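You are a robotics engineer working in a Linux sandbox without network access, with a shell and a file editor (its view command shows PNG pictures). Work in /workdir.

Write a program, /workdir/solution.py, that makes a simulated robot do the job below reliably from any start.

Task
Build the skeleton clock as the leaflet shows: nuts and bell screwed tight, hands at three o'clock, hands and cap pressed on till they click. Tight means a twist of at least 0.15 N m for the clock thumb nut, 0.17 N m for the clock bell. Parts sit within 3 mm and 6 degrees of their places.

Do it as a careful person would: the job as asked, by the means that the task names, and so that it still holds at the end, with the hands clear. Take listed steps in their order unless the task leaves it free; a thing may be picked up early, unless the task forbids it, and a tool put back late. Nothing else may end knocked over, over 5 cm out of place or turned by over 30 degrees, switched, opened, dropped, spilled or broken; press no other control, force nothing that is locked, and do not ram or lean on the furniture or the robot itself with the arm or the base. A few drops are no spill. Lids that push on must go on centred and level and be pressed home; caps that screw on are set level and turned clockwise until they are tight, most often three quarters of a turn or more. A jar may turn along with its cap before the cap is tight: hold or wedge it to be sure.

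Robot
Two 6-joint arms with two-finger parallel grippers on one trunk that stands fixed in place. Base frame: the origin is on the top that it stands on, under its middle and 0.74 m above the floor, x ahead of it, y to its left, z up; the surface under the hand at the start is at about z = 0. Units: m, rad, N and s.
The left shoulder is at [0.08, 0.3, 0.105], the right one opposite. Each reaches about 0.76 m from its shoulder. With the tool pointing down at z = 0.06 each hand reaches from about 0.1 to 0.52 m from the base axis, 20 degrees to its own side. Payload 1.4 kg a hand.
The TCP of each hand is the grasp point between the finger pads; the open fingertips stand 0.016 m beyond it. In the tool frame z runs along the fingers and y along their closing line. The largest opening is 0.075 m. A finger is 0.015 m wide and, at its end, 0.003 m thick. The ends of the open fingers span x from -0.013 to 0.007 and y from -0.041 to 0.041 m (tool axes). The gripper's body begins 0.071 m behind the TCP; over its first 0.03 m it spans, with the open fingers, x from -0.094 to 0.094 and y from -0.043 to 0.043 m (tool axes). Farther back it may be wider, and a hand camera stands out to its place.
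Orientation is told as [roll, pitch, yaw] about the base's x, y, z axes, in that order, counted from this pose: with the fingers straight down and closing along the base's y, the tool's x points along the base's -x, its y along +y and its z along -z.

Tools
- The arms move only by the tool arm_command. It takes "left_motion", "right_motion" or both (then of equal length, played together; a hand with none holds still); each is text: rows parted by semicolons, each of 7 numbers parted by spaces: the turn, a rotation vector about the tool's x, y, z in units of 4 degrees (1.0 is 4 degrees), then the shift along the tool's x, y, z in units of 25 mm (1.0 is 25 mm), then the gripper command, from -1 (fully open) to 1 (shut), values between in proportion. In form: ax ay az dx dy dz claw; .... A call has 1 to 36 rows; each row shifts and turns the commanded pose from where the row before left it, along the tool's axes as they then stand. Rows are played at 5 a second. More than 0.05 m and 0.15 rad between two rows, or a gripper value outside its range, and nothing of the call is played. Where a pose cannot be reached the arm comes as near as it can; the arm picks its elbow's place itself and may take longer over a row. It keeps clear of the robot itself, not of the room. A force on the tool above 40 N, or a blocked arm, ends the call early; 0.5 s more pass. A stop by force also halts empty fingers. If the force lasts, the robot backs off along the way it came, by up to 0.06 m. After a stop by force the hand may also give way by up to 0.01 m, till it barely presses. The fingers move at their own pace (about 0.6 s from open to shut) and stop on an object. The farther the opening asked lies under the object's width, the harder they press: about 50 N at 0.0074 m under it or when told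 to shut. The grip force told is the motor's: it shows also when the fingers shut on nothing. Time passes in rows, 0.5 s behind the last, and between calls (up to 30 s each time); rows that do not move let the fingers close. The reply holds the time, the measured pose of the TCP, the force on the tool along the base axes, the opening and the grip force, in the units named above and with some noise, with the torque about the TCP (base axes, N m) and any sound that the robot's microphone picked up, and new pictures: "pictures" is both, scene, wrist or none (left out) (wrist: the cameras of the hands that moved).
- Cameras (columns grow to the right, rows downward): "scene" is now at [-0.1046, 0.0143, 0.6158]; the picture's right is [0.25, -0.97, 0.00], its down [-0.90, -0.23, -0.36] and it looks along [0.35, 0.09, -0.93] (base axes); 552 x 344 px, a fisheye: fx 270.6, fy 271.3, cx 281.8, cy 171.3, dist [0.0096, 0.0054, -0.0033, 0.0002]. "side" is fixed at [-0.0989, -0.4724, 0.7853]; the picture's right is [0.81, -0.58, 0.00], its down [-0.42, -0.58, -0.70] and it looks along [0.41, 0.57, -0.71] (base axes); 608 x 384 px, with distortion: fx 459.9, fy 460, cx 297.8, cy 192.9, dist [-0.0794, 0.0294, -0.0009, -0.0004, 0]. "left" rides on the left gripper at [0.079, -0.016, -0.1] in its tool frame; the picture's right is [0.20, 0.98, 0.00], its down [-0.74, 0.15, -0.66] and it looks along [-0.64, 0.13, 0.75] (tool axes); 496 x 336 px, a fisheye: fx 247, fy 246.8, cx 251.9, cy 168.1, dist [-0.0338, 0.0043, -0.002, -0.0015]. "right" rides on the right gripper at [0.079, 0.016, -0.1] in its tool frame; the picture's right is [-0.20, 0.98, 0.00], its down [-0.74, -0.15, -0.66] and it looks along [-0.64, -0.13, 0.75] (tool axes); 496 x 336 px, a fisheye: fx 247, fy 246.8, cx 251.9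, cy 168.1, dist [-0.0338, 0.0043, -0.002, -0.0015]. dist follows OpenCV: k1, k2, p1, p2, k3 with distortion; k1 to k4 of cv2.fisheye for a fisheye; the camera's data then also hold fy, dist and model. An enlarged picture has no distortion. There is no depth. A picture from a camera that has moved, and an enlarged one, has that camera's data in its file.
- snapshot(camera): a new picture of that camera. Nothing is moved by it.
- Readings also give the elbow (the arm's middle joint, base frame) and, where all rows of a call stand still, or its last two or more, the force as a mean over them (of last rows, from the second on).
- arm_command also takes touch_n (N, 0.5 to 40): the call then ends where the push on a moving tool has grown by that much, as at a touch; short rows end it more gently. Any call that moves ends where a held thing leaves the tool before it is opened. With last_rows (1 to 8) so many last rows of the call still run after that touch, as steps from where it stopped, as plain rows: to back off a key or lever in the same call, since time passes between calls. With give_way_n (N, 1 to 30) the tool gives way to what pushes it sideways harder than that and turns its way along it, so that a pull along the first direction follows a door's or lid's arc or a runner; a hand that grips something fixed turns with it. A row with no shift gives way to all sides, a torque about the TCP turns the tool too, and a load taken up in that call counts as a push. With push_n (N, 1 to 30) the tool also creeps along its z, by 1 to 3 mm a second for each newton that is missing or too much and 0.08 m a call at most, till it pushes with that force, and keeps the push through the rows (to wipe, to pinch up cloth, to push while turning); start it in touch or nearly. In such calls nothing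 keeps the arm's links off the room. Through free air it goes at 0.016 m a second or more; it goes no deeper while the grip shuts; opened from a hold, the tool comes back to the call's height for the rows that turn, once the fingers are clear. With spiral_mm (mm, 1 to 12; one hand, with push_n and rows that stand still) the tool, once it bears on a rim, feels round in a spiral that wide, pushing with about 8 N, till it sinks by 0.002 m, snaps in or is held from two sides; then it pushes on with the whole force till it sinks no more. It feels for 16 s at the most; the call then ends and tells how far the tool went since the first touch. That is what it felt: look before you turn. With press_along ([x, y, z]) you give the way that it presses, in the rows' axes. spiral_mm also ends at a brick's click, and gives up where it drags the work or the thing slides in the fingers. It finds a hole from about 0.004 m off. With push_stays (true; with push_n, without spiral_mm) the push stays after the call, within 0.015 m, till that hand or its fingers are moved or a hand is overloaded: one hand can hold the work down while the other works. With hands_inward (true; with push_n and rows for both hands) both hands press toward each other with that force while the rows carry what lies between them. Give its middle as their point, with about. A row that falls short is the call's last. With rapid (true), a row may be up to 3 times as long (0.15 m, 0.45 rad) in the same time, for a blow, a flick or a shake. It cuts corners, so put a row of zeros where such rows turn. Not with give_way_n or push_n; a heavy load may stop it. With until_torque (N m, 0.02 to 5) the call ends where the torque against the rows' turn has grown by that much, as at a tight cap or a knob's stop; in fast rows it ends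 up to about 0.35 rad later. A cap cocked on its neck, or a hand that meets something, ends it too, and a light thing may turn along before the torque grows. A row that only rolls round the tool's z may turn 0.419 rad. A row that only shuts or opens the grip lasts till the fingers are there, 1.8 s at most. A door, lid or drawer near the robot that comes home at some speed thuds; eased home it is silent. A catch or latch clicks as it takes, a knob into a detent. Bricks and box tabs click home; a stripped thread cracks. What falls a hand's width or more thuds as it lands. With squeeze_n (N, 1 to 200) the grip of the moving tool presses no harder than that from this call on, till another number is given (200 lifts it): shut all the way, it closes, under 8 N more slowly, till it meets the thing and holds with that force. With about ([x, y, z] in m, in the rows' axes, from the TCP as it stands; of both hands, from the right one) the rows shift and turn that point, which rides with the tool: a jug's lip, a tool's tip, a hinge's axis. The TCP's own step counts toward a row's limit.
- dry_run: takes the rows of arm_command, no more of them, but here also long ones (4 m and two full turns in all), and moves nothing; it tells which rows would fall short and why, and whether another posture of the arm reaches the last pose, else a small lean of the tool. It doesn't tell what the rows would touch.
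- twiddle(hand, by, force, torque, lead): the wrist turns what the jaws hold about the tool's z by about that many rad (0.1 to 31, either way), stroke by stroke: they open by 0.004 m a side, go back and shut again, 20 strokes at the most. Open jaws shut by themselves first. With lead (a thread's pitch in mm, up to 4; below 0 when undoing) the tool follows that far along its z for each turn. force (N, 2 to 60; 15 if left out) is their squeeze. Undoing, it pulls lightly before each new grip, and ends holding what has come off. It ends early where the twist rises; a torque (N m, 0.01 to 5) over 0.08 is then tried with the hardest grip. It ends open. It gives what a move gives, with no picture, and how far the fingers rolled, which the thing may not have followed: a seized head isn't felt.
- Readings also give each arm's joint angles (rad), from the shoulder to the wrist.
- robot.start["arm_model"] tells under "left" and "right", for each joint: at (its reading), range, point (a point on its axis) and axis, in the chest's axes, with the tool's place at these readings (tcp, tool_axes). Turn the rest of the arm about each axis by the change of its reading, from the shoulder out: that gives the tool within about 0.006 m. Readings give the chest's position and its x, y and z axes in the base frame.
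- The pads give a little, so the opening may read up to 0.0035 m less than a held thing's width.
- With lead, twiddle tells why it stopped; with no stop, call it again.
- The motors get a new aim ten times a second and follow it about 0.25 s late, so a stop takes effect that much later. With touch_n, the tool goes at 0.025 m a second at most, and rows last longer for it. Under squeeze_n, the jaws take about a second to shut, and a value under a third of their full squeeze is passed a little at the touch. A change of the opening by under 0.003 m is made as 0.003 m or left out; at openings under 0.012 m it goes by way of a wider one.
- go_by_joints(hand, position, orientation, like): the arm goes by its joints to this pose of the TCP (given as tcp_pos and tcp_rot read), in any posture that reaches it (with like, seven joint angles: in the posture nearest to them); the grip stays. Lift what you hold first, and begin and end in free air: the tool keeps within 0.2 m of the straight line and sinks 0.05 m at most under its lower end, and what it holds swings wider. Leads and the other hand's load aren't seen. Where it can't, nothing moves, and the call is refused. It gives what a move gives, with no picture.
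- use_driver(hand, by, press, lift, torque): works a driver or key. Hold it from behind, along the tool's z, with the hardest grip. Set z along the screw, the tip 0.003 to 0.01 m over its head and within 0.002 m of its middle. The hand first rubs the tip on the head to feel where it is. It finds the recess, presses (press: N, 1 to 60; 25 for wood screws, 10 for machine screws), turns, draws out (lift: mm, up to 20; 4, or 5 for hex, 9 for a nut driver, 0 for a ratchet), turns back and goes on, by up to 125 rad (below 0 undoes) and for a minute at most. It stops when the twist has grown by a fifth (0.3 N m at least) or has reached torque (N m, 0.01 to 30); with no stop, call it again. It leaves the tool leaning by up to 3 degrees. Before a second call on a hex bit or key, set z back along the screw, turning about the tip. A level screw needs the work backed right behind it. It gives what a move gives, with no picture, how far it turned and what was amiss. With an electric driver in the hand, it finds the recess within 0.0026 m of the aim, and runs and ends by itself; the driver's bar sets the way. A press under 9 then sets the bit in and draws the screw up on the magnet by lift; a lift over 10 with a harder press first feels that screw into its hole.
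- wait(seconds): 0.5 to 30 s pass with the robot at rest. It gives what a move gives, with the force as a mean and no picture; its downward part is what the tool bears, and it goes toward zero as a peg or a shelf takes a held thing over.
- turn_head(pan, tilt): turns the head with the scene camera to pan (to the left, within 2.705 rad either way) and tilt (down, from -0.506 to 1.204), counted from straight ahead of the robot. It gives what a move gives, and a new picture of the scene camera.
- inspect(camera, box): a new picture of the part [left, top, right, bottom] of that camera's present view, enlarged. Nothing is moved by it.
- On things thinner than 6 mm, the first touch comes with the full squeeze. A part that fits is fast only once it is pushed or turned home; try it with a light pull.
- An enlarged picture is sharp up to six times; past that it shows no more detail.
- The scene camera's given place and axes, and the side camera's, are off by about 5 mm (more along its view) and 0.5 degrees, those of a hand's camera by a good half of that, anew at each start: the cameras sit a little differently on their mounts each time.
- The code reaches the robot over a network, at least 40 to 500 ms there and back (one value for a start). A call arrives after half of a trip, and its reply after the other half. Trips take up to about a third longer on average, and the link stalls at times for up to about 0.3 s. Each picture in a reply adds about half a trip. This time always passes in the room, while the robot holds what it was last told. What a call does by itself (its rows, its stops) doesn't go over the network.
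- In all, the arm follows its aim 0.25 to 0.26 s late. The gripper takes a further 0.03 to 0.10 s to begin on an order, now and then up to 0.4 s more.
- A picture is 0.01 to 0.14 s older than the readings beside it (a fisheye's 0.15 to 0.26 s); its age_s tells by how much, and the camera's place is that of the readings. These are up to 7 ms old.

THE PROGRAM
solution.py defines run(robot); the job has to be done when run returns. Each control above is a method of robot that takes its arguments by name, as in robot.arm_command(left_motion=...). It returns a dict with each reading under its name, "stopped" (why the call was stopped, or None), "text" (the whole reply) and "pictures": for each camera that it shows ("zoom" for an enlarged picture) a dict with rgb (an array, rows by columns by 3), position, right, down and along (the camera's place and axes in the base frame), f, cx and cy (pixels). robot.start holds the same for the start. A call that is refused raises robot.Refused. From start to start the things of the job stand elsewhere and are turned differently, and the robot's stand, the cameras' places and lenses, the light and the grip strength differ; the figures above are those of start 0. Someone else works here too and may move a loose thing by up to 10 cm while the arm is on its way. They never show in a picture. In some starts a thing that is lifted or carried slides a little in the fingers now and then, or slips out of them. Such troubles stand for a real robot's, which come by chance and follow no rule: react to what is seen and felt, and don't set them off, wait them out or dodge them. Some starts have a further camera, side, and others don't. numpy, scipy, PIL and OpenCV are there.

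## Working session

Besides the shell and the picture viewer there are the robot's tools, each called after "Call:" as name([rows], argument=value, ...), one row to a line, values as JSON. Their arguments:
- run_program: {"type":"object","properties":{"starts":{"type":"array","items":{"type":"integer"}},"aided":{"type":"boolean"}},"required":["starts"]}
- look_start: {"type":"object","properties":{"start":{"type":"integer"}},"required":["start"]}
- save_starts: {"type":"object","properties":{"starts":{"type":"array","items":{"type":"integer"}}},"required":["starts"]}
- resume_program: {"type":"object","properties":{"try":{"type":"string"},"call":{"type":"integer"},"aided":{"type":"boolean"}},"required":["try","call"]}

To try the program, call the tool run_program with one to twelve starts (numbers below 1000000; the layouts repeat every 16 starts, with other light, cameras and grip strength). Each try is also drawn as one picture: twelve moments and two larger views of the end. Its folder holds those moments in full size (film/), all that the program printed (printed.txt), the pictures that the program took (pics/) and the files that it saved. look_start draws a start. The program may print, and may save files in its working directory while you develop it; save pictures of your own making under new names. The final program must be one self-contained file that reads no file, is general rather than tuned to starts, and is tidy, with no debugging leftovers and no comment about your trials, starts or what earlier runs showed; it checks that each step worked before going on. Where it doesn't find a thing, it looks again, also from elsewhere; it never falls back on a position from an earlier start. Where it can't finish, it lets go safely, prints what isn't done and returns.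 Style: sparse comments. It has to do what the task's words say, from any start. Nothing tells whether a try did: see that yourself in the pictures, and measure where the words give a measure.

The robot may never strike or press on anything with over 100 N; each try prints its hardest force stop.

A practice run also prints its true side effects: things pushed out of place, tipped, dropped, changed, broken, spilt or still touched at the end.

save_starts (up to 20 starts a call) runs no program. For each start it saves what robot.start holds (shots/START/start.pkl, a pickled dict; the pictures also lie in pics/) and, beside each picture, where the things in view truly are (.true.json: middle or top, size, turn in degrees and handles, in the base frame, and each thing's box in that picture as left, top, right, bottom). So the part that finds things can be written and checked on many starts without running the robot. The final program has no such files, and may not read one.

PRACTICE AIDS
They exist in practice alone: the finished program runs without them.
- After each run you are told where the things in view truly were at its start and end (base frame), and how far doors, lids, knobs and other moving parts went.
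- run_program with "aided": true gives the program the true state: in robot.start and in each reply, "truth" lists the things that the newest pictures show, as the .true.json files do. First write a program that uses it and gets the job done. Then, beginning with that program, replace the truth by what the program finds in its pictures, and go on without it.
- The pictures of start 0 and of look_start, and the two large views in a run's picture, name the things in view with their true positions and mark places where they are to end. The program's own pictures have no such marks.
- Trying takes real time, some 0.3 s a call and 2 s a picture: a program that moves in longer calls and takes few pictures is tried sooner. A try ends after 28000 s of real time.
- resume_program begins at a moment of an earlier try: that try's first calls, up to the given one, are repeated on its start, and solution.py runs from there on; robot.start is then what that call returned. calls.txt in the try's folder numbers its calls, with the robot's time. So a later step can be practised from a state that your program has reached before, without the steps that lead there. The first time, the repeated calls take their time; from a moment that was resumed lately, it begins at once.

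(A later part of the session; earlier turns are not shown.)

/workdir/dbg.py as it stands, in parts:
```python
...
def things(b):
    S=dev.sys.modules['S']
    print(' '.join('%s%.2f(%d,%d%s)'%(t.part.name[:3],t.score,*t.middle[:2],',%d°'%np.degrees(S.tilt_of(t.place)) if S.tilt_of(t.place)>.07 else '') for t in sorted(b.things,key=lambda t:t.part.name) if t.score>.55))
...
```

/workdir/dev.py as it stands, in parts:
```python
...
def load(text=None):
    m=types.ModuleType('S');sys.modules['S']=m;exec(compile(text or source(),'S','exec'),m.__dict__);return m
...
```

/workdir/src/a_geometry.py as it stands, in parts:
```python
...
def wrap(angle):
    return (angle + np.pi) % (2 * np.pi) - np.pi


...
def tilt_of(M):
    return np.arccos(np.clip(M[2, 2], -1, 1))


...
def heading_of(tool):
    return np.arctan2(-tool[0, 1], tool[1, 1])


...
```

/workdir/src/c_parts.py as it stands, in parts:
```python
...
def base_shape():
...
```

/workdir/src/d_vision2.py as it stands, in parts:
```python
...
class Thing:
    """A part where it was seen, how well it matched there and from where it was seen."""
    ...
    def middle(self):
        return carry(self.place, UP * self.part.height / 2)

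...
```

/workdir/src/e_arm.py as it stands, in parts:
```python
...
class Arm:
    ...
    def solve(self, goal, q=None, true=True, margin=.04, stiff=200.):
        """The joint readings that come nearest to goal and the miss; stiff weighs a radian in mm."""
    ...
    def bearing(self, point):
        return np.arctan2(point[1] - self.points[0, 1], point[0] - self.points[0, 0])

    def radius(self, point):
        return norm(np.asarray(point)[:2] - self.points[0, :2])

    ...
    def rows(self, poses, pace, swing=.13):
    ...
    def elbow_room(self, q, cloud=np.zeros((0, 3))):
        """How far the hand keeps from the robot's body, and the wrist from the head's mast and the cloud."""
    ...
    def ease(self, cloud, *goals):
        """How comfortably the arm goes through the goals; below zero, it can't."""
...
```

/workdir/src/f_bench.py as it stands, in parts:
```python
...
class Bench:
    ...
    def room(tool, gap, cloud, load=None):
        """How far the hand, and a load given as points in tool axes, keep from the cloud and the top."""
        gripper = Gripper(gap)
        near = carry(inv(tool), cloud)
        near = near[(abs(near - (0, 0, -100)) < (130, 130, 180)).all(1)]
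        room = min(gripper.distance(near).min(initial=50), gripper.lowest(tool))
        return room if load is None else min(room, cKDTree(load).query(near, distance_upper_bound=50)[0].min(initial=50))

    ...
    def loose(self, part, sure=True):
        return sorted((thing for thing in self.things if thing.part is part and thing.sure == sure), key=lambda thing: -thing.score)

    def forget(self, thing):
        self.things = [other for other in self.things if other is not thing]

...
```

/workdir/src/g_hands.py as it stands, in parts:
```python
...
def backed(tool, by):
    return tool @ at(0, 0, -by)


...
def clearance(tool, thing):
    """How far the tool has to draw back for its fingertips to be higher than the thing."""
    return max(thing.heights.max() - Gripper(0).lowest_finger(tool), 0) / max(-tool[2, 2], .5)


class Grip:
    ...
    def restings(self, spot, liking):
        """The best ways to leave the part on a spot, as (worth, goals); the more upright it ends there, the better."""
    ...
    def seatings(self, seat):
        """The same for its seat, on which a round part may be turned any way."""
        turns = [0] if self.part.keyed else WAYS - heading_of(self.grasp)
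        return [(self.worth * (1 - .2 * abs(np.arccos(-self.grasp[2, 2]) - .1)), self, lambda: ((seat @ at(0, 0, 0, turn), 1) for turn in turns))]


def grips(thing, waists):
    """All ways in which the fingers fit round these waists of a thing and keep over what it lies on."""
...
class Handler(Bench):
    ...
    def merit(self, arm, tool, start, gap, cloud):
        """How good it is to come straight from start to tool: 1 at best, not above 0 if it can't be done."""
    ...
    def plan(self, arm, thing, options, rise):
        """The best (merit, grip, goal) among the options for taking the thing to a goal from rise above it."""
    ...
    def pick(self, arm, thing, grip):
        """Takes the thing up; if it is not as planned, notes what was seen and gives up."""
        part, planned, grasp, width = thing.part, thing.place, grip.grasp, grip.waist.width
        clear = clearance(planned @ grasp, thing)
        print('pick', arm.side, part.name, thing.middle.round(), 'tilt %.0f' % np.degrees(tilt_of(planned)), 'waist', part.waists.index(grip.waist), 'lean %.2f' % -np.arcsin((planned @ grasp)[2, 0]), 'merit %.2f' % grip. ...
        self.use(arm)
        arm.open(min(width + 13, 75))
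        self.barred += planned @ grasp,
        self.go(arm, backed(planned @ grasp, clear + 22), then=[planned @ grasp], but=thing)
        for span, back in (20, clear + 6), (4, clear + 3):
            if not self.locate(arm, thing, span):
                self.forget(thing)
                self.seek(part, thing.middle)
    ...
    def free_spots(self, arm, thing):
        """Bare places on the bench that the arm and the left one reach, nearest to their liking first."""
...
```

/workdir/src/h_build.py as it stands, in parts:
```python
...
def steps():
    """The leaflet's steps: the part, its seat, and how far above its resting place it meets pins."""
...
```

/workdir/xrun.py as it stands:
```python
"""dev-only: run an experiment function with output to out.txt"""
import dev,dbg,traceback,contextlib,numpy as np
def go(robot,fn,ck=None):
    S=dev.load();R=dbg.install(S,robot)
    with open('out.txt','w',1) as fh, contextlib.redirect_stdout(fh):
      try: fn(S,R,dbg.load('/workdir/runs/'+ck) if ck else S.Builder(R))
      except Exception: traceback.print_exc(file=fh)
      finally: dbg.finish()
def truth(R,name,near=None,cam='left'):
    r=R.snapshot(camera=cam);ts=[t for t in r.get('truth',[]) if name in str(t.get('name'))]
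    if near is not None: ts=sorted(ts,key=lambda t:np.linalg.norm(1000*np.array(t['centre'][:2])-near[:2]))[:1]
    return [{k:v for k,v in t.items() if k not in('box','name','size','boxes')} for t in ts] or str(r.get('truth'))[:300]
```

```bash
cd /workdir; cat src/h_build.py; cat sol_main.py; cat dbg.py; cat rep.py
```

```text
# ---------------------------------------------------------------- building

TIGHT = {NUT: .15, BELL: .17}
TRAVEL = {NUT: 6, BELL: 3, HOUR: 1, MINUTE: 1, CAP: 1}


class Builder(Handler):
    """Puts the parts on the clock. Seats are poses in the base's axes; at rise above its seat, a part meets its pin."""
    drift = np.eye(4)

    def sight(self, arm, point, part, place):
        """A picture of the clock round a point on it, and the base's pose as it shows behind the part."""
        screens, doubt = [(part.shape, place)], (3, 3, 3, .015, .015, .02)
        picture = arm.look(carry(self.base, point), 90)
        fit = Fit(self.clock, self.base @ self.drift, [picture], doubt, 2, screens)
        if fit.score < .62:
            stances = [at(0, 0, self.base[2, 3] + up, yaw_of(self.base) + turn)
                       for up, turn in product(range(-6, 7, 3), (-.09, -.045, 0, .045, .09))]
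            starts = [M for _, M in best_places(picture, self.clock, stances, grid(self.base[:2, 3], 24, 2), 2, 4, 4)]
            fit = best_of([fit] + [Fit(self.clock, M, [picture], doubt, 2, screens) for M in [self.base] + starts])
        fit = Fit(self.clock, fit.pose, [picture], (1, 1, 1, .006, .006, .006), .7, screens)
        dbg('base', picture, None, fit, self.base, self.clock, screens)  #DBG
        if fit.score < .45:
            raise Trouble('the clock does not show where it was')
        if apart(fit.pose, self.base) > 4:
            self.base = level(fit.pose, self.base[2, 3])
        self.drift = inv(self.base) @ fit.pose
        return picture, fit.pose

    def gauge(self, arm, part, seat, rise):
        """The seat's pose as seen, and how far off it the held part is."""
        picture, base = self.sight(arm, carry(seat, UP * rise * .6), part, arm.tool @ self.hold)
        self.check_hold(arm, part, picture)
        miss = twist(inv(base @ seat) @ arm.tool @ self.hold)
        print('   miss', miss[:3].round(2), np.degrees(miss[3:]).round(2))  #DBG
        return base @ seat, miss

    def line_up(self, arm, part, seat, rise, free):
        """Brings the held part to just over its pins, by sight; if not free, it is on one of them already."""
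        for count in range(10):
            goal, miss = self.gauge(arm, part, seat, rise)
            steady = norm(miss[:2]) < .5 + .04 * count and (count or not free)
            if count == 9 or steady and miss[2] < rise + 4.5 and max(norm(miss[3:5]), abs(miss[5]) * part.keyed) < .012:
                return goal
            over = goal @ at(*miss[:2] * (.35 if count > 1 else 0), rise + (2 if count else 3)) @ inv(self.hold)
            arm.approach(over) if free else arm.move(over, pace=5)

    def enter(self, arm, part, seat, rise, free):
        """Gets the held part over the tip of its pin; after a miss, it tries a little nearer or farther."""
        for shift in 0, 0, .9, -.9, 1.6, -1.6:
            sightline = turned_like(np.eye(4), inv(self.base) @ arm.tool @ DOWN)[:3, 0]
            goal = self.line_up(arm, part, at(*shift * free * sightline) @ seat, rise, free)
            arm.feel(raised(goal, max(rise - 8, -1.5)) @ inv(self.hold), 6, 2)
            goal, miss = self.gauge(arm, part, seat, rise)
            st(arm, f'entered {rise - miss[2]:.1f}')  #DBG
            if miss[2] < max(rise - 3.5, 1.8) and norm(miss[:2]) < 2:
                return goal
            arm.move(raised(arm.tool, rise + 5 - miss[2]), pace=8)
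        raise Trouble(f'the {part.name} does not go onto its pin')

    def thread(self, arm, part, seat, rises):
        """Lowers the held part down its pins till it rests."""
        for rise, onward in zip(rises, (*rises[1:], -8)):
            goal = self.enter(arm, part, seat, rise, rise == rises[0])
            if rise > 8:
                left = arm.feel(raised(goal, onward + 7) @ inv(self.hold), 8, 2)
                st(arm, f'lowered {left:.1f}')  #DBG

    def seated(self, arm, part, seat, rise):
        """The part and its pose in the base's axes, if from some side it shows on its pin."""
        middle = UP * part.height / 2
        near = apart(arm.tool, self.base @ seat) < 25 and arm.tool[2, 2] < -.9
        goals, best = list(islice(self.viewpoints(arm, carry(self.base @ seat, middle)), 3)), (.5, None, None)
        for goal in [None] * int(near) + goals:
            if goal is not None and not self.goes(arm, goal):
                continue
            _, base = self.sight(arm, seat[:3, 3], part, self.base @ seat)
            picture = arm.look(carry(base @ seat, middle), part.reach + 15, [(self.clock, base)])
            fit = Fit(part.shape, base @ seat, [picture], part.doubt(1, 2, .02), 1.5)
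            if fit.score < .65:
                stances = [at(0, 0, up, turn) for up, turn in product(np.arange(0, rise, 2.5), circle(2 * part.turns if part.keyed else 1))]
                scores = [picture.scan(part.rough, base @ seat @ stance, np.zeros((1, 3)), 2)[0] for stance in stances]
                fit = best_of([fit] + [Fit(part.shape, base @ seat @ stances[i], [picture], part.doubt(1, 2, .04), 1.5)
                                       for i in np.argsort(scores)[-5:]])
            dbg('seated', picture, part, fit, base @ seat)  #DBG
            place = twelve_ahead(picture, fit.pose) if part is DIAL else fit.pose
            ray, off = place[:3, 3] - picture.camera[:3, 3], (base @ seat - place)[:2, 3]
            place = at(*ray * np.clip(ray[:2] @ off / (ray[:2] @ ray[:2] + .06 * ray @ ray), -.025, .025)) @ place
            if fit.score > best[0] and fit.count > 50 and apart(place, base @ seat) < 5:
                best = fit.score, Thing(part, place, eye=picture.camera[:3, 3]), inv(base) @ place
            if best[0] > .65:
                break
        return best[1:]

    def sweep(self, arm, part, axis):
        """The widest range of headings, clockwise, through which the hand can turn a part on this upright axis."""
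        cloud, best, run = self.cloud(arm), [], []
        for heading in arm.bearing(axis) + np.arange(1.8, -1.65, -.1):
            tool = at(*axis) @ part.waist.grasp(heading, .1)
            free = arm.ease(cloud, tool, raised(tool, 5)) > 0 and self.room(raised(tool, 2), part.waist.width + 13, cloud) > 0
            run = run + [heading] if free else []
            best = max(best, run, key=len)
        if len(best) < 4:
            raise Trouble(f'there is no room to turn the {part.name}')
        return best

    def screw(self, arm, thing):
        """Turns a part that rests on its thread, stroke by stroke; tells whether it got tight."""
        part, drags, stops = thing.part, [], 0
        headings = self.sweep(arm, part, thing.place[:3, 3])

        def grasp(heading, up):
            return at(*thing.place[:3, 3] + up * UP) @ part.waist.grasp(heading, .1)

        arm.open(part.waist.width + 13)
        self.go(arm, grasp(headings[0], part.height - part.waist.floor + 8))
        for _ in range(100 * TRAVEL[part] // len(headings) + 4):
            if not self.locate(arm, thing, 3):
                raise Trouble(f'the {part.name} does not show on its thread')
            arm.settle(grasp(headings[0], 1), 1., 2)
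            arm.shut(30 if part is NUT and not stops else 200)
            axis, start = thing.place[:3, 3], arm.tool
            stopped = arm.move(*(spun(start, axis, heading - headings[0]) for heading in headings[1:]), until_torque=.2)
            st(arm, f'turned z {thing.place[2, 3]:.1f}')  #DBG
            if stopped:
                stops += 1
                tight = self.tighten(arm, axis, np.median(drags or [.15]) + TIGHT[part] + .06)
                if tight or stops > 4:
                    self.release(arm, part.waist.width + 13, part.height - part.waist.floor + 35)
                    return tight
            else:
                drags.append(arm.torque[2])
            arm.open(part.waist.width + 13)
            now = int(np.argmin(abs(wrap(headings - heading_of(arm.tool)))))
            arm.move(*(grasp(heading, 3) for heading in headings[now::-1]), fine=False)
        return False

    @staticmethod
    def tighten(arm, axis, torque):
        """Turns on in small steps till the wrist holds this torque at rest."""
        arm.shut()
        held = 0
        for _ in range(12):
            arm.move(spun(arm.tool, axis, -.03), pace=10)
            st(arm, f'tighten {torque:.2f}')  #DBG
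            held = held + 1 if arm.torque[2] > torque else 0
            if held > 1:
                return True
        return False

    def press(self, arm, thing):
        """Pushes on the part's top with the fingertips, either side of the arbor; tells whether it clicked."""
        part, cloud = thing.part, self.cloud(arm)

        def over(up, turn, lean):
            top = carry(thing.place, UP * part.height)
            return tool_at(top + up * UP, arm.bearing(top) + turn, lean) @ at(-3, 0)

        way = max(product((0, .6, -.6), (.1, .25)), key=lambda way: arm.ease(cloud, over(0, *way), over(15, *way)) - way[1])
        arm.open(20)
        self.go(arm, over(14, *way))
        for up in 6, 3:
            if not self.locate(arm, thing, 3):
                raise Trouble(f'the {part.name} does not show on the arbor')
            arm.approach(over(up, *way))
        arm.open(3 if part is CAP else 7)
        arm.feel(over(-2, *way), 5)
        for force in 10, 15, 20, 25, 30, None:
            if arm.clicked:
                break
            if force:
                arm.send([arm.row()] * 10, push_n=force, press_along=[float(k) for k in -arm.tool[2, :3]])
            else:
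                arm.move(raised(arm.tool, -4), pace=1)
            st(arm, f'pressed {force} {arm.reply.get("heard")}')  #DBG
        arm.move(over(5, *way), pace=3, fine=False)
        self.release(arm, 24, 40)
        return arm.clicked

    def fetch(self, part, seat, rise, thing=None):
        """Gets such a part into the left hand, held so that it can go to the seat; gives the seat as it will be turned."""
        for _ in range(5):
            thing = thing or self.find(part)
            options = [option for grip in grips(thing, [part.waist]) for option in grip.seatings(self.base @ seat)]
            merit, grip, goal = self.plan(self.left, thing, options, rise + 12)
            print('plan', part.name, thing.middle.round(), round(thing.score, 2), 'tilt %.0f' % np.degrees(tilt_of(thing.place)), 'merit', round(merit, 2))  #DBG
            if merit > .2:
                self.pick(self.left, thing, grip)
                return inv(self.base) @ goal
            self.stage(thing, self.base @ seat)
            thing = None
        raise Trouble(f'the {part.name} does not come within reach')

    def fit(self, part, seat, *rises):
        """Puts such a part on its seat and makes it fast; tells whether it was felt or heard to be fast."""
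        arm, travel = self.left, TRAVEL.get(part, 0)
        rest, placed, fast, tries = raised(seat, travel), False, not travel, 0
        for _ in range(20):
            try:
                self.recover()
                thing, place = self.seated(arm, part, seat if fast else rest, rises[0]) if placed else (None, None)
                up = place[2, 3] - seat[2, 3] if thing else np.inf
                if thing and up < travel + 2 and tilt_of(place) < .07 and abs(yaw_of(inv(seat) @ place)) * part.keyed < .07:
                    if (fast or arm.clicked and part not in TIGHT) and up < 2 or tries > 2:
                        self.clock.add(part.shape, seat, edges=True)
                        self.fixed.append(Thing(part, self.base @ seat))
                        return tries < 3 or fast and up < 2
                    tries += 1
                    fast = self.screw(arm, thing) if part in TIGHT else self.press(arm, thing)
                    continue
                if placed and not thing and self.seek(part, carry(self.base, seat[:3, 3])):
                    placed = any(apart(other.place, self.base @ seat) < 4 for other in self.loose(part))
                    if placed:
                        self.things = [other for other in self.things if apart(other.place, self.base @ seat) > 4]
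                        continue
                turned = self.fetch(part, rest, rises[0], thing)
                placed, fast, arm.clicked = False, not travel, False
                self.bring(arm, part, self.base @ turned, rises[0] + 10)
                self.thread(arm, part, turned, rises)
                self.let_go(arm, 35)
                placed = True
            except Trouble as trouble:
                print(f'Trying again: {trouble}.')
        raise Lost(f'the {part.name} does not get into its place')

    def withdraw(self):
        """Lets go of whatever is held, on the bench if it can, and parks both arms."""
        for step in self.recover, lambda: self.use(self.right), lambda: self.use(self.left):
            try:
                step()
            except (Trouble, Lost) as trouble:
                print(f'While withdrawing: {trouble}.')


def steps():
    """The leaflet's steps: the part, its seat, and how far above its resting place it meets pins."""
    train = [(part, at(x, y), top) for part, (x, y, top) in zip((BARREL, BRASS, COPPER, ESCAPE, ANCHOR), PINS.values())]
    frame = [(PILLAR, at(x, y), 57) for x, y in STUDS] + [(PLATE, at(0, 0, 44), 44, 13)]
    fixings = [(NUT, at(x, y, 47), 4) for x, y in STUDS] + [(BELL, at(130, 0, 20), 21)]
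    face = [(DIAL, at(0, 0, 41), 41, 6), (HOUR, at(0, 0, 58, -np.pi / 2), 29), (MINUTE, at(0, 0, 68), 19), (CAP, at(0, 0, 78), 9)]
    return train + frame + fixings + face


def run(robot):
    builder, todo = Builder(robot), steps()
    try:
        builder.survey()
        while todo:
            if not builder.fit(*todo[0]):
                print(f'Not sure: the {todo[0][0].name} is in its place, but was not felt or heard to be fast.')
            del todo[0]
    except (Trouble, Lost) as trouble:
        print(f'Stopped: {trouble}. Not done: {", ".join(step[0].name for step in todo)}.')
    else:
        print('The clock is built.')
    builder.withdraw()
import sys; sys.path.insert(0,'/workdir')
import xrun,dbg,numpy as np
CK=None;FIRST=0;LAST=19
def main(S,R,b):
    try:
        if not CK: b.survey();dbg.things(b);dbg.save(b,'00')
        for i,step in list(enumerate(S.steps()))[FIRST:LAST]:
            if not b.fit(*step): print('NOT FAST')
            dbg.save(b,'%02d'%(i+1))
        print('BUILT')
    finally: b.withdraw()
def run(robot): xrun.go(robot,main,CK)
"""dev-only helpers that the #DBG lines call"""
import dev,pickle,numpy as np,cv2,time,os,harness as H,traceback
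class D: n=0;robot=None;quiet=False;log=[]
def install(S,robot):
    D.robot=R=H.Rec(robot,False);H.patch(S)
    def tw(M): return S.twist(M)*[1,1,1,57.3,57.3,57.3]
    def f(v,k=1): return '['+' '.join('%.*f'%(k,x) for x in v)+']'
    def dbg(name,p,part,fit,guess,shape=None,screens=()):
        sh=shape or part.shape;fn='%04d_%s'%(R.n,name)
        print('  ',fn,part.name[:6] if part else '','%.2f/%d'%(fit.score,fit.count),f(tw(S.inv(guess)@fit.pose)),'tilt%.0f'%np.degrees(S.tilt_of(fit.pose)))
        cv2.imwrite(fn+'.jpg',dev.draw(p,[(sh,fit.pose,screens)])[...,::-1],[1,80])
        D.log.append(dict(n=R.n,name=name,part=part and part.name,pose=fit.pose,guess=guess,camera=p.camera,f=p.f,cx=p.middle[0],cy=p.middle[1],png=cv2.imencode('.png',p.shot['rgb'])[1],grey=p.grey,gap=getattr(p.screens[0][0],'half',0)*2 if p.screens else 0,tool=p.screens[0][1] if p.screens else None,score=fit.score))
    def st(A,tag=''): print('  ',R.n,tag,'tip',f(S.carry(A.tool,(0,0,16))),'lag',f(tw(S.inv(A.reading)@A.aim)[:3]),'F',f(A.force),'M',f(A.torque,2),'gap %.1f'%A.gap,(A.reply['stopped'] or '')[:40])
    S.dbg,S.st,S.tw,S.ff=dbg,st,tw,f
    return R
def save(b,name):
    S=dev.sys.modules['S'];parts=S.LOOSE+[S.PLATE]
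    class P(pickle.Pickler):
        def persistent_id(s,o):
            if o is D.robot: return 'robot'
            if isinstance(o,S.Part): return o.name
    with open(f'ck_{name}_{D.robot.n}.pkl','wb') as fh: P(fh).dump(b)
    print('== checkpoint',name,D.robot.n,'t=%.0f cpu=%.0f'%(b.left.reply['t'],time.process_time()),flush=True)
def load(path,robot=None):
    dev.sys.modules['S'].Finisher=dev.sys.modules['S'].Builder
    S=dev.sys.modules['S'];parts={p.name:p for p in S.LOOSE+[S.PLATE]}
    class U(pickle.Unpickler):
        def persistent_load(s,k): return D.robot if k=='robot' else parts[k]
    b=U(open(path,'rb')).load()
    if D.robot is not None: D.robot.n=int(path.split('_')[-1][:-4])
    return b
def things(b):
    S=dev.sys.modules['S']
    print(' '.join('%s%.2f(%d,%d%s)'%(t.part.name[:3],t.score,*t.middle[:2],',%d°'%np.degrees(S.tilt_of(t.place)) if S.tilt_of(t.place)>.07 else '') for t in sorted(b.things,key=lambda t:t.part.name) if t.score>.55))
def finish(): pickle.dump(D.log,open('fits.pkl','wb'))
"""compact report of a run: python rep.py 038 [start]"""
import sys,glob,re
for d in sorted(glob.glob(f'/workdir/runs/{sys.argv[1]}_start{sys.argv[2] if len(sys.argv)>2 else "*"}')):
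    try: L=open(d+'/out.txt').read().split('\n')
    except FileNotFoundError: continue
    print('#####',d.split('/')[-1],len(L),'lines');out=[];last='';ck=''
    for l in L:
        if l.startswith('== checkpoint'): ck=l.split()[2];last=l
        elif l.startswith(('Trying','Searching','NOT','BUILT','S.','While','Not','Stop','Trace','The ')) or 'Error' in l or 'EVENT' in l and ' snap ' not in l or 'STOP' in l:
            out.append(f'{ck}: '+re.sub(' +',' ',l.replace('Trying again: ',''))[:110])
    n=int(sys.argv[3]) if len(sys.argv)>3 else 14
    print('\n'.join(out if len(out)<=n else out[:n-4]+['...%d more'%(len(out)-n)]+out[-4:]));print(last)
```

```bash
cd /workdir; cat dev.py xrun.py harness.py truth.py ed.py; ls shots; ls runs | tail -20
```

```text
import sys,glob,pickle,types,numpy as np,cv2
np.set_printoptions(precision=2,suppress=True,linewidth=200)
def source(): return ''.join(open(f).read() for f in sorted(glob.glob('/workdir/src/*.py')))
def load(text=None):
    m=types.ModuleType('S');sys.modules['S']=m;exec(compile(text or source(),'S','exec'),m.__dict__);return m
def shotpose(S,p): return S.axes_pose(np.array(p['position'])*1000,p['right'],p['down'],p['along'])
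def draw(pic,items,k=1,gamma=1):
    im=(255*(np.clip(pic.image,0,255)/255)**gamma).astype(np.uint8)
    if k!=1: im=cv2.resize(im,None,fx=k,fy=k,interpolation=cv2.INTER_CUBIC)
    for it in items:
        sh,M=it[:2];u=(pic.edges_of(sh,M,*it[2:3])[1]+.5)*k-.5
        for q in u: cv2.circle(im,(int(q[0]*16),int(q[1]*16)),12,(0,255,0),-1,cv2.LINE_AA,4)
    return im
def bundle(S,make,par,free,pics,Ms,doubt,reaches=(1,.6,.3,.1,0),guesses=None):
    """refine shape parameters (numeric derivative through nearest model points)"""
    par=dict(par);Ms=list(Ms);G=list(guesses or Ms)
    for reach in reaches:
      for rep in range(2):
        sh=make(par);n=len(free);N=n+6*len(pics);H=np.eye(N)*1e-2;g=np.zeros(N);sc=[]
        shs=[make({**par,k:par[k]+1e-4}) for k in free]
        for i,(p,M) in enumerate(zip(pics,Ms)):
            p=p[0] if isinstance(p,list) else p
            f=S.Fit.match(p,sh,M,reach,())
            if not f: continue
            sl,mi,cl,sk=S.Fit.misses(M,*f);w=cl/(1+(mi/sk)**2)**2/sk**2;sc.append(np.mean(cl*np.exp(-(mi/sk)**2)))
            Jm=np.zeros((len(mi),N));Jm[:,n+6*i:n+6*i+6]=sl
            from scipy.spatial import cKDTree
            for j,s2 in enumerate(shs):
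                P2=s2.outline(S.carry(S.inv(M),p.camera[:3,3]))[:,:3];d,ix=cKDTree(P2).query(f[1])
                Jm[:,j]=np.where(d<.01,((P2[ix]-f[1])*sl[:,:3]).sum(1)/1e-4,0)
            H+=Jm.T*w@Jm;g+=Jm.T@(w*mi);pr=np.array(doubt,float)**-2;s=slice(n+6*i,n+6*i+6)
            H[s,s]+=np.diag(pr);g[s]-=pr*S.twist(S.inv(G[i])@M)
        x=np.linalg.solve(H,g)
        for j,k in enumerate(free): par[k]+=x[j]
        Ms=[M@S.pose(x[n+6*i:][:3],x[n+6*i+3:][:3]) for i,M in enumerate(Ms)]
    sd=np.sqrt(np.diag(np.linalg.inv(H)))
    print({k:(round(float(par[k]),2),round(float(sd[j]),2)) for j,k in enumerate(free)},np.array(sc))
    return par,Ms
"""dev-only: run an experiment function with output to out.txt"""
import dev,dbg,traceback,contextlib,numpy as np
def go(robot,fn,ck=None):
    S=dev.load();R=dbg.install(S,robot)
    with open('out.txt','w',1) as fh, contextlib.redirect_stdout(fh):
      try: fn(S,R,dbg.load('/workdir/runs/'+ck) if ck else S.Builder(R))
      except Exception: traceback.print_exc(file=fh)
      finally: dbg.finish()
def truth(R,name,near=None,cam='left'):
    r=R.snapshot(camera=cam);ts=[t for t in r.get('truth',[]) if name in str(t.get('name'))]
    if near is not None: ts=sorted(ts,key=lambda t:np.linalg.norm(1000*np.array(t['centre'][:2])-near[:2]))[:1]
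    return [{k:v for k,v in t.items() if k not in('box','name','size','boxes')} for t in ts] or str(r.get('truth'))[:300]
import dev,pickle,numpy as np,cv2,time,os
class Rec:
    """wraps the robot: counts calls, prints sounds, stops and (aided) true changes"""
    def __init__(s,robot,verbose=True): s._r=robot;s.start=robot.start;s.Refused=robot.Refused;s.n=0;s.verbose=verbose;s.T=[];s.track(robot.start)
    def track(s,r):
        hands=[1000*np.array(r[k+'_tcp_pos']) for k in('left','right') if r.get(k+'_grasp_force',0)>5] if 'left_tcp_pos' in r else getattr(s,'hands',[])
        s.hands=hands;now=[t for t in r.get('truth') or [] if 'centre' in t]
        for t in now: t['c']=1000*np.array(t['centre'])
        fresh=[]
        for t in now:
            o=[o for o in s.T if o['name']==t['name'] and np.linalg.norm(o['c']-t['c'])<3.5 and abs(o.get('tilt',0)-t.get('tilt',0))<6]
            if not o: fresh.append(t)
        for t in fresh:
            if any(np.linalg.norm(h-t['c'])<55 for h in hands): continue
            same=[o for o in s.T if o['name']==t['name']]
            if len(same)>=(4 if 'pillar' in t['name'] or 'nut' in t['name'] else 1): print('   TRUE',s.n,t['name'][-12:],t['c'].round().astype(int),'tilt',t.get('tilt'),'yaw',t.get('yaw'))
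            s.T.append(t)
    def __getattr__(s,k):
        if k.startswith('_'): raise AttributeError(k)
        f=getattr(s._r,k)
        def g(**a):
            r=f(**a);s.n+=1
            if k!='dry_run': s.track(r)
            st=r.get('stopped') or ''
            if r.get('heard') or 'left the tool' in st or 'passed its limit' in st or 'blocked' in st:
                h='left' if 'left_motion' in a else 'right'
                print('   EVENT',s.n,r.get('heard'),st[:80],(1000*np.array(r.get(h+'_tcp_pos',[0]))).round())
            return r
        return g
LOG=[]
def keep(tag,pic,**k):
    LOG.append(dict(tag=tag,shot=pic.shot,camera=pic.camera,**k))
def patch(S):
    o=S.Picture.__init__
    def init(s,shot,*a,**k): o(s,shot,*a,**k);s.shot=shot
    S.Picture.__init__=init
def save(): pickle.dump(LOG,open('log.pkl','wb'))
import json,glob,pickle
def truth(s):
    T={}
    for f in glob.glob(f'/workdir/shots/{s}/pics/*.true.json'):
        for t in json.load(open(f))['things']:
            T[(t['name'],tuple(t['centre']))]=t
    return list(T.values())
import glob
def sub(a,b):
    fs=[f for f in glob.glob('/workdir/src/*.py') if a in open(f).read()]
    assert len(fs)==1 and open(fs[0]).read().count(a)==1,(fs,a)
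    s=open(fs[0]).read();open(fs[0],'w').write(s.replace(a,b))
0
1
10
11
12
13
14
15
2
3
4
5
6
7
8
9
026_start5
027_start5
028_start5
029_start5
030_start5
031_start5
032_start5
033_start5
034_start5
035_start5
036_start5
037_start5
038_start32
038_start34
038_start35
038_start42
039_start33
039_start36
039_start38
039_start43
```

```bash
cd /workdir; ls runs/038_start32/*.pkl runs/038_start35/*.pkl runs/038_start34/*.pkl runs/038_start42/*.pkl; cat > q1.py <<'E'
import dev,dbg,glob,time,numpy as np,sys
S=dev.load()
from itertools import islice
for st in (32,35):
    ck=sorted(glob.glob(f'runs/038_start{st}/ck_00*'))[0]
    b=dbg.load(ck)
    b.fixed,b.ghosts,b.cramped=[],[],0
    b.clock=S.base_shape()
    old=b.things;b.things=[S.Thing(t.part,t.place,t.score) for t in old if t.score>.6]
    dbg.things(b)
    for part,seat,*rises in S.steps():
        th=b.loose(part)
        if not th: print('no',part.name);continue
        th=min(th,key=lambda t:b.left.radius(t.middle))
        t0=time.time()
        G=S.grips(th,[part.waist]);t1=time.time()
        opts=[o for g in G for o in g.seatings(b.base@seat)]
        m,g,goal=b.plan(b.left,th,opts,rises[0]+12);t2=time.time()
        print(part.name,th.middle.round(),'r %.0f'%b.left.radius(th.middle),'tilt %.0f'%np.degrees(S.tilt_of(th.place)),len(G),'merit %.2f'%m,'lean %.2f'%(-np.arcsin((th.place@g.grasp)[2,0])) if g else '','%.1f %.1f s'%(t1-t0,t2-t1))
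        if m<=.2:
            for arm in sorted((b.left,b.right),key=lambda a:a.radius(th.middle)):
                t0=time.time();ways=S.grips(th,part.waists)
                for spot in islice(b.free_spots(arm,th),8):
                    m,g,goal=b.plan(arm,th,[o for w in ways for o in w.restings(spot,lambda g:1)],15)
                    if m: break
                    ways=[w for w in ways if w.merit is None or w.merit>.05]
                print('    stage',arm.side,'%.2f'%m,spot,g and part.waists.index(g.waist),g and 'lean %.2f tilt %.0f'%(-np.arcsin((th.place@g.grasp)[2,0]),np.degrees(S.tilt_of(goal))),'%.1f s'%(time.time()-t0))
                if m: break
        else: b.forget(th)
        b.clock.add(part.shape,seat,edges=True)
E
python q1.py 2>&1 | tail -70
```

```text
runs/038_start32/ck_00_143.pkl
runs/038_start32/fits.pkl
runs/038_start34/ck_00_142.pkl
runs/038_start34/ck_01_179.pkl
runs/038_start34/ck_02_217.pkl
runs/038_start34/ck_03_248.pkl
runs/038_start34/fits.pkl
runs/038_start35/ck_00_140.pkl
runs/038_start35/ck_01_166.pkl
runs/038_start35/ck_02_198.pkl
runs/038_start35/fits.pkl
runs/038_start42/ck_00_144.pkl
runs/038_start42/ck_01_170.pkl
runs/038_start42/ck_02_201.pkl
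runs/038_start42/ck_03_230.pkl
runs/038_start42/fits.pkl
bar0.82(418,534) bel0.69(476,429) bra0.85(439,261) cap0.93(122,-254) cop0.76(301,513) dia0.90(443,-238) esc0.81(476,344) fro0.86(376,-47) hou0.88(221,-93) min0.92(318,-166) pil0.86(557,378) pil0.83(314,245) pil0.79(113,189) pil0.75(288,445) thu0.86(152,-140) thu0.85(239,-7) thu0.78(259,-58) thu0.66(431,-73,64°) thu0.63(346,-27,55°)
barrel [419. 535.   6.] r 429 tilt 1 264 merit 0.86 lean 0.10 0.0 0.1 s
brass wheel [440. 262.  14.] r 382 tilt 0 288 merit 0.94 lean 0.25 0.0 0.6 s
copper wheel [301. 513.  17.] r 322 tilt 1 288 merit 0.85 lean 0.10 0.0 0.1 s
escape wheel [476. 344.  17.] r 419 tilt 0 312 merit 0.87 lean 0.10 0.0 0.1 s
no anchor
pillar [114. 190.  20.] r 123 tilt 0 312 merit 0.63 lean -0.20 0.0 1.1 s
pillar [315. 246.  19.] r 261 tilt 0 312 merit 0.89 lean 0.10 0.0 0.1 s
pillar [289. 445.  28.] r 271 tilt 1 312 merit 0.97 lean 0.10 0.0 0.1 s
pillar [557. 378.  17.] r 504 tilt 1 312 merit 0.84 lean 0.40 0.0 0.7 s
front plate [377. -47.  13.] r 470 tilt 0 22 merit 0.76 lean 0.10 0.0 0.0 s
thumb nut [239.  -7.   9.] r 356 tilt 1 264 merit 0.82 lean 0.10 0.0 0.2 s
thumb nut [259. -59.   8.] r 411 tilt 0 264 merit 0.81 lean 0.10 0.0 0.4 s
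thumb nut [346. -27.   9.] r 435 tilt 55 66 merit 0.60 lean 0.10 0.0 0.3 s
thumb nut [ 152. -141.    8.] r 450 tilt 0 264 merit 0.62 lean 0.70 0.0 0.8 s
bell [476. 429.  17.] r 436 tilt 0 288 merit 0.85 lean 0.10 0.0 0.1 s
dial [ 443. -238.   12.] r 661 tilt 1 264 merit 0.51 lean 0.85 0.0 1.3 s
hour hand [221. -93.   5.] r 425 tilt 0 258 merit 0.49 lean -0.20 0.0 0.5 s
minute hand [ 319. -166.    2.] r 533 tilt 1 259 merit 0.00  0.0 0.8 s
    stage right 0.85 [130.   5.   0.] 0 lean 0.10 tilt 0 0.2 s
cap [ 123. -254.    8.] r 558 tilt 0 264 merit 0.00  0.0 0.9 s
    stage right 0.00 [160. -25.   0.] None None 0.8 s
    stage left 0.00 [160. -10.   0.] None None 1.1 s
anc0.70(141,134,91°) bar0.82(366,433) bel0.74(604,384) bra0.87(448,328) cap0.90(143,-220) cap0.67(406,-198) cap0.64(469,-235) cop0.87(156,310) dia0.87(427,-268,8°) esc0.85(180,507) fro0.90(346,-54) hou0.85(200,-85) min0.84(323,-164) pil0.85(345,343) pil0.81(343,264,88°) pil0.84(440,247) pil0.70(254,334) pil0.76(111,-165,12°) thu0.87(225,-201) thu0.86(219,-35) thu0.75(59,75)
barrel [366. 434.  17.] r 334 tilt 1 264 merit 0.86 lean 0.10 0.0 0.1 s
brass wheel [448. 328.  27.] r 389 tilt 0 288 merit 0.84 lean 0.25 0.0 0.4 s
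copper wheel [157. 311.  19.] r 98 tilt 1 288 merit 0.18 lean -0.40 0.0 0.7 s
    stage left 0.17 [130.  20.   0.] 0 lean -0.40 tilt 0 1.7 s
escape wheel [180. 507.  20.] r 240 tilt 1 312 merit 0.81 lean 0.10 0.0 0.6 s
anchor [141. 135.   6.] r 184 tilt 92 7 merit 0.00  0.0 0.0 s
    stage left 0.09 [130.  20.   0.] 1 lean 0.10 tilt 90 0.1 s
pillar [255. 334.  29.] r 198 tilt 1 312 merit 0.82 lean 0.25 0.0 0.6 s
pillar [344. 264.   8.] r 286 tilt 88 44 merit 0.00  0.0 0.3 s
    stage left 0.14 [130.  20.   0.] 0 lean 0.10 tilt 90 0.3 s
pillar [344. 264.   8.] r 286 tilt 88 44 merit 0.00  0.0 0.3 s
    stage left 0.14 [130.  20.   0.] 0 lean 0.10 tilt 90 0.3 s
pillar [344. 264.   8.] r 286 tilt 88 44 merit 0.00  0.0 0.3 s
    stage left 0.14 [130.  20.   0.] 0 lean 0.10 tilt 90 0.3 s
front plate [346. -54.  17.] r 455 tilt 0 22 merit 0.70 lean 0.25 0.0 0.0 s
thumb nut [59. 76.  8.] r 224 tilt 1 264 merit 0.59 lean 0.40 0.0 1.1 s
thumb nut [220. -36.  10.] r 372 tilt 1 264 merit 0.81 lean 0.10 0.0 0.4 s
thumb nut [ 226. -201.    9.] r 528 tilt 1 264 merit 0.00  0.0 0.7 s
    stage right 0.73 [100.   5.   0.] 0 lean -0.20 tilt 6 3.9 s
thumb nut [ 226. -201.    9.] r 528 tilt 1 264 merit 0.00  0.0 0.7 s
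    stage right 0.68 [100.   5.   0.] 0 lean -0.20 tilt 6 3.9 s
bell [605. 385.  19.] r 551 tilt 0 288 merit 0.87 lean 0.40 0.0 0.6 s
dial [ 427. -269.   12.] r 677 tilt 9 264 merit 0.25 lean 0.85 0.0 1.3 s
hour hand [201. -86.   6.] r 410 tilt 1 259 merit 0.44 lean -0.40 0.0 0.6 s
minute hand [ 324. -164.    5.] r 534 tilt 0 260 merit 0.52 lean 0.70 0.0 0.8 s
cap [ 144. -221.    5.] r 527 tilt 2 264 merit 0.00  0.0 0.8 s
    stage right 0.48 [100.   5.   0.] 0 lean -0.60 tilt 11 1.5 s
```

```bash
cd /workdir; cat > q2.py <<'E'
import dev,dbg,glob,time,numpy as np,sys
S=dev.load()
from itertools import islice
def get(st):
    b=dbg.load(sorted(glob.glob(f'runs/038_start{st}/ck_00*'))[0])
    b.fixed,b.ghosts,b.cramped=[],[],0
    b.clock=S.base_shape()
    b.things=[S.Thing(t.part,t.place,t.score) for t in b.things if t.score>.6]
    return b
def lean(M): return np.arctan2(-M[2,0],-M[2,2])
if __name__=='__main__':
    b=get(32);th=b.loose(S.CAP)[0]
    for arm in b.left,b.right:
        cloud=b.cloud(arm,th);rows=[]
        for g in S.grips(th,S.CAP.waists):
            tool=th.place@g.grasp;start=S.backed(tool,S.clearance(tool,th)+12)
            q,miss=arm.solve(tool)
            h=S.wrap(S.heading_of(tool)-arm.bearing(tool[:3,3]))
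            if miss<.5 and abs(h)<2.3: rows.append((round(arm.ease(cloud,tool,start),2),round(lean(tool),2),round(h,2),round(b.room(tool,26,cloud),1),round(b.room(start,26,cloud),1),round(arm.elbow_room(q,cloud)),q.round(2)))
        print(arm.side);[print(r) for r in sorted(rows,key=lambda r:-r[0])[:12]]
    b=get(35);th=[t for t in b.loose(S.PILLAR) if S.tilt_of(t.place)>1][0];arm=b.left;cloud=b.cloud(arm,th)
    print(th.place.round(2))
    spot=next(b.free_spots(arm,th))
    for g in S.grips(th,S.PILLAR.waists):
        tool=th.place@g.grasp;m=b.merit(arm,tool,S.backed(tool,S.clearance(tool,th)+12),30,cloud)
        R=g.restings(spot,lambda g:1)
        print(S.PILLAR.waists.index(g.waist),'%.2f h%.2f m%.2f'%(lean(tool),S.wrap(S.heading_of(tool)-arm.bearing(tool[:3,3])),m),[('%.2f'%w,'%.0f'%np.degrees(f.args[0])) for w,_,f in R[:3]])
E
python q2.py 2>&1 | tail -80
```

```text
(np.float64(-0.1), np.float64(-0.6), np.float64(-0.34), np.float64(7.0), np.float64(16.7), -2, array([0.4 , 0.19, 2.37, 1.2 , 1.51, 0.12]))
(np.float64(-0.15), np.float64(-0.6), np.float64(0.38), np.float64(-8.7), np.float64(28.1), -4, array([ 0.9 ,  0.19,  2.37,  1.2 ,  1.66, -0.12]))
(np.float64(-0.38), np.float64(-0.6), np.float64(-0.58), np.float64(-12.6), np.float64(-9.3), -10, array([0.23, 0.17, 2.39, 1.19, 1.45, 0.2 ]))
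(np.float64(-0.41), np.float64(-0.4), np.float64(-0.1), np.float64(21.8), np.float64(30.9), -10, array([ 0.57, -0.03,  2.45,  1.14,  1.56,  0.05]))
(np.float64(-0.42), np.float64(-0.4), np.float64(0.14), np.float64(23.8), np.float64(30.4), -11, array([ 0.72, -0.03,  2.45,  1.14,  1.6 , -0.05]))
(np.float64(-0.45), np.float64(-0.6), np.float64(0.63), np.float64(0.4), np.float64(23.1), -11, array([ 1.07,  0.16,  2.4 ,  1.19,  1.71, -0.2 ]))
(np.float64(-0.55), np.float64(-0.4), np.float64(-0.35), np.float64(10.1), np.float64(20.8), -14, array([ 0.42, -0.04,  2.46,  1.14,  1.52,  0.15]))
(np.float64(-0.59), np.float64(-0.4), np.float64(0.39), np.float64(18.5), np.float64(26.9), -15, array([ 0.88, -0.05,  2.47,  1.14,  1.65, -0.15]))
(np.float64(-0.64), np.float64(-0.4), np.float64(-0.6), np.float64(-8.7), np.float64(10.7), -16, array([ 0.26, -0.07,  2.49,  1.14,  1.48,  0.25]))
(np.float64(-0.64), np.float64(-0.05), np.float64(0.93), np.float64(6.3), np.float64(12.7), -16, array([ 1.  , -0.56,  2.66,  1.11,  1.61, -0.56]))
[[  1.     0.    -0.02 344.21]
 [ -0.02   0.03  -1.   286.38]
 [  0.     1.     0.03   7.05]
 [  0.     0.     0.     1.  ]]
0 0.10 h1.74 m0.93 [('0.15', '-90'), ('0.14', '-84'), ('0.14', '-96')]
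0 0.25 h1.75 m0.93 [('0.14', '-90'), ('0.13', '-84'), ('0.13', '-96')]
0 -0.05 h1.73 m0.93 [('0.14', '-90'), ('0.14', '-96'), ('0.13', '-84')]
0 0.40 h1.76 m-1.00 [('0.64', '-11'), ('0.13', '-90'), ('0.13', '-84')]
0 -0.20 h1.73 m0.93 [('0.13', '-90'), ('0.13', '-96'), ('0.12', '-84')]
0 0.55 h1.76 m-1.00 [('0.71', '0'), ('0.67', '-6'), ('0.64', '-11')]
0 -0.40 h1.71 m-1.00 [('0.12', '-90'), ('0.12', '-96'), ('0.11', '-84')]
0 0.70 h1.77 m-1.00 [('0.71', '0'), ('0.68', '-6'), ('0.64', '6')]
0 -0.60 h1.70 m-1.00 [('0.11', '-90'), ('0.11', '-96'), ('0.10', '-84')]
0 0.85 h1.77 m-1.00 [('0.71', '0'), ('0.68', '-6'), ('0.65', '6')]
0 1.00 h1.77 m-1.00 [('0.71', '0'), ('0.68', '-6'), ('0.65', '6')]
0 0.10 h1.75 m0.93 [('0.13', '-90'), ('0.12', '-84'), ('0.12', '-96')]
0 0.25 h1.76 m-1.00 [('0.11', '-90'), ('0.11', '-84'), ('0.10', '-96')]
0 -0.05 h1.74 m0.93 [('0.12', '-90'), ('0.12', '-96'), ('0.11', '-84')]
0 0.40 h1.77 m-1.00 [('0.49', '-11'), ('0.10', '-90'), ('0.10', '-84')]
0 -0.20 h1.73 m0.31 [('0.11', '-90'), ('0.10', '-96'), ('0.10', '-84')]
0 -0.40 h1.72 m-1.00 [('0.10', '-90'), ('0.09', '-96'), ('0.09', '-84')]
0 0.10 h-1.42 m-1.00 [('0.13', '90'), ('0.12', '84'), ('0.12', '96')]
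0 0.25 h-1.43 m-1.00 [('0.12', '90'), ('0.11', '96'), ('0.10', '84')]
0 -0.05 h-1.41 m-1.00 [('0.12', '90'), ('0.11', '84'), ('0.11', '96')]
0 -0.20 h-1.40 m-1.00 [('0.11', '90'), ('0.10', '84'), ('0.10', '96')]
0 -0.40 h-1.39 m-1.00 [('0.49', '11'), ('0.09', '90'), ('0.09', '84')]
0 0.10 h-1.41 m-1.00 [('0.15', '90'), ('0.14', '84'), ('0.14', '96')]
0 0.25 h-1.42 m0.63 [('0.14', '90'), ('0.14', '96'), ('0.13', '84')]
0 -0.05 h-1.40 m-1.00 [('0.14', '90'), ('0.13', '84'), ('0.13', '96')]
0 0.40 h-1.43 m0.94 [('0.13', '90'), ('0.13', '96'), ('0.12', '84')]
0 -0.20 h-1.39 m-1.00 [('0.13', '90'), ('0.13', '84'), ('0.12', '96')]
0 0.55 h-1.43 m0.94 [('0.13', '90'), ('0.12', '96'), ('0.11', '84')]
0 -0.40 h-1.39 m-1.00 [('0.64', '11'), ('0.12', '90'), ('0.12', '84')]
0 0.70 h-1.44 m-1.00 [('0.12', '90'), ('0.11', '96'), ('0.11', '84')]
0 -0.60 h-1.38 m-1.00 [('0.71', '0'), ('0.68', '6'), ('0.64', '11')]
0 0.85 h-1.44 m-1.00 [('0.11', '90'), ('0.10', '96'), ('0.10', '84')]
0 1.00 h-1.45 m-1.00 [('0.10', '90'), ('0.10', '96'), ('0.09', '101')]
0 0.10 h-1.40 m0.94 [('0.13', '90'), ('0.12', '84'), ('0.12', '96')]
0 0.25 h-1.41 m0.94 [('0.12', '90'), ('0.11', '96'), ('0.10', '84')]
0 -0.05 h-1.39 m0.74 [('0.12', '90'), ('0.11', '84'), ('0.11', '96')]
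0 -0.20 h-1.39 m-1.00 [('0.11', '90'), ('0.10', '84'), ('0.10', '96')]
0 -0.40 h-1.38 m-1.00 [('0.49', '11'), ('0.09', '90'), ('0.09', '84')]
0 0.10 h1.73 m0.61 [('0.13', '-90'), ('0.12', '-84'), ('0.12', '-96')]
0 0.25 h1.74 m-1.00 [('0.11', '-90'), ('0.11', '-84'), ('0.10', '-96')]
0 -0.05 h1.73 m0.70 [('0.12', '-90'), ('0.12', '-96'), ('0.11', '-84')]
0 0.40 h1.75 m-1.00 [('0.49', '-11'), ('0.10', '-90'), ('0.10', '-84')]
0 -0.20 h1.72 m0.36 [('0.11', '-90'), ('0.10', '-96'), ('0.10', '-84')]
0 -0.40 h1.71 m-1.00 [('0.10', '-90'), ('0.09', '-96'), ('0.09', '-84')]
1 0.10 h1.61 m0.94 [('0.12', '-90'), ('0.11', '-84'), ('0.11', '-96')]
1 0.25 h1.62 m0.94 [('0.11', '-90'), ('0.10', '-84'), ('0.10', '-96')]
1 -0.05 h1.61 m0.94 [('0.11', '-90'), ('0.11', '-96'), ('0.10', '-84')]
1 0.40 h1.62 m0.94 [('0.47', '-11'), ('0.10', '-90'), ('0.09', '-84')]
1 -0.20 h1.60 m0.94 [('0.11', '-90'), ('0.10', '-96'), ('0.10', '-84')]
1 0.55 h1.63 m0.69 [('0.52', '0'), ('0.49', '-6'), ('0.46', '-11')]
1 -0.40 h1.60 m0.94 [('0.09', '-90'), ('0.09', '-96'), ('0.08', '-84')]
1 0.70 h1.63 m-1.00 [('0.51', '0'), ('0.48', '-6'), ('0.46', '6')]
1 -0.60 h1.59 m-1.00 [('0.08', '-90'), ('0.08', '-96'), ('0.08', '-84')]
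1 0.85 h1.63 m-1.00 [('0.51', '0'), ('0.48', '-6'), ('0.46', '6')]
1 1.00 h1.64 m-1.00 [('0.51', '0'), ('0.48', '-6'), ('0.46', '6')]
1 0.10 h-1.53 m0.94 [('0.12', '90'), ('0.11', '84'), ('0.11', '96')]
1 0.25 h-1.54 m0.94 [('0.11', '90'), ('0.10', '96'), ('0.10', '84')]
1 -0.05 h-1.53 m-1.00 [('0.11', '90'), ('0.11', '84'), ('0.10', '96')]
1 0.40 h-1.54 m0.94 [('0.10', '90'), ('0.09', '96'), ('0.09', '84')]
1 -0.20 h-1.53 m-1.00 [('0.10', '90'), ('0.10', '84'), ('0.09', '96')]
1 0.55 h-1.55 m0.58 [('0.09', '90'), ('0.09', '96'), ('0.08', '84')]
1 -0.40 h-1.52 m-1.00 [('0.48', '11'), ('0.09', '90'), ('0.09', '84')]
1 0.70 h-1.55 m-1.00 [('0.08', '90'), ('0.08', '96'), ('0.08', '84')]
1 -0.60 h-1.51 m-1.00 [('0.53', '0'), ('0.50', '6'), ('0.47', '11')]
1 0.85 h-1.56 m-1.00 [('0.08', '90'), ('0.07', '96'), ('0.07', '84')]
1 1.00 h-1.56 m-1.00 [('0.07', '90'), ('0.07', '96'), ('0.07', '101')]
```

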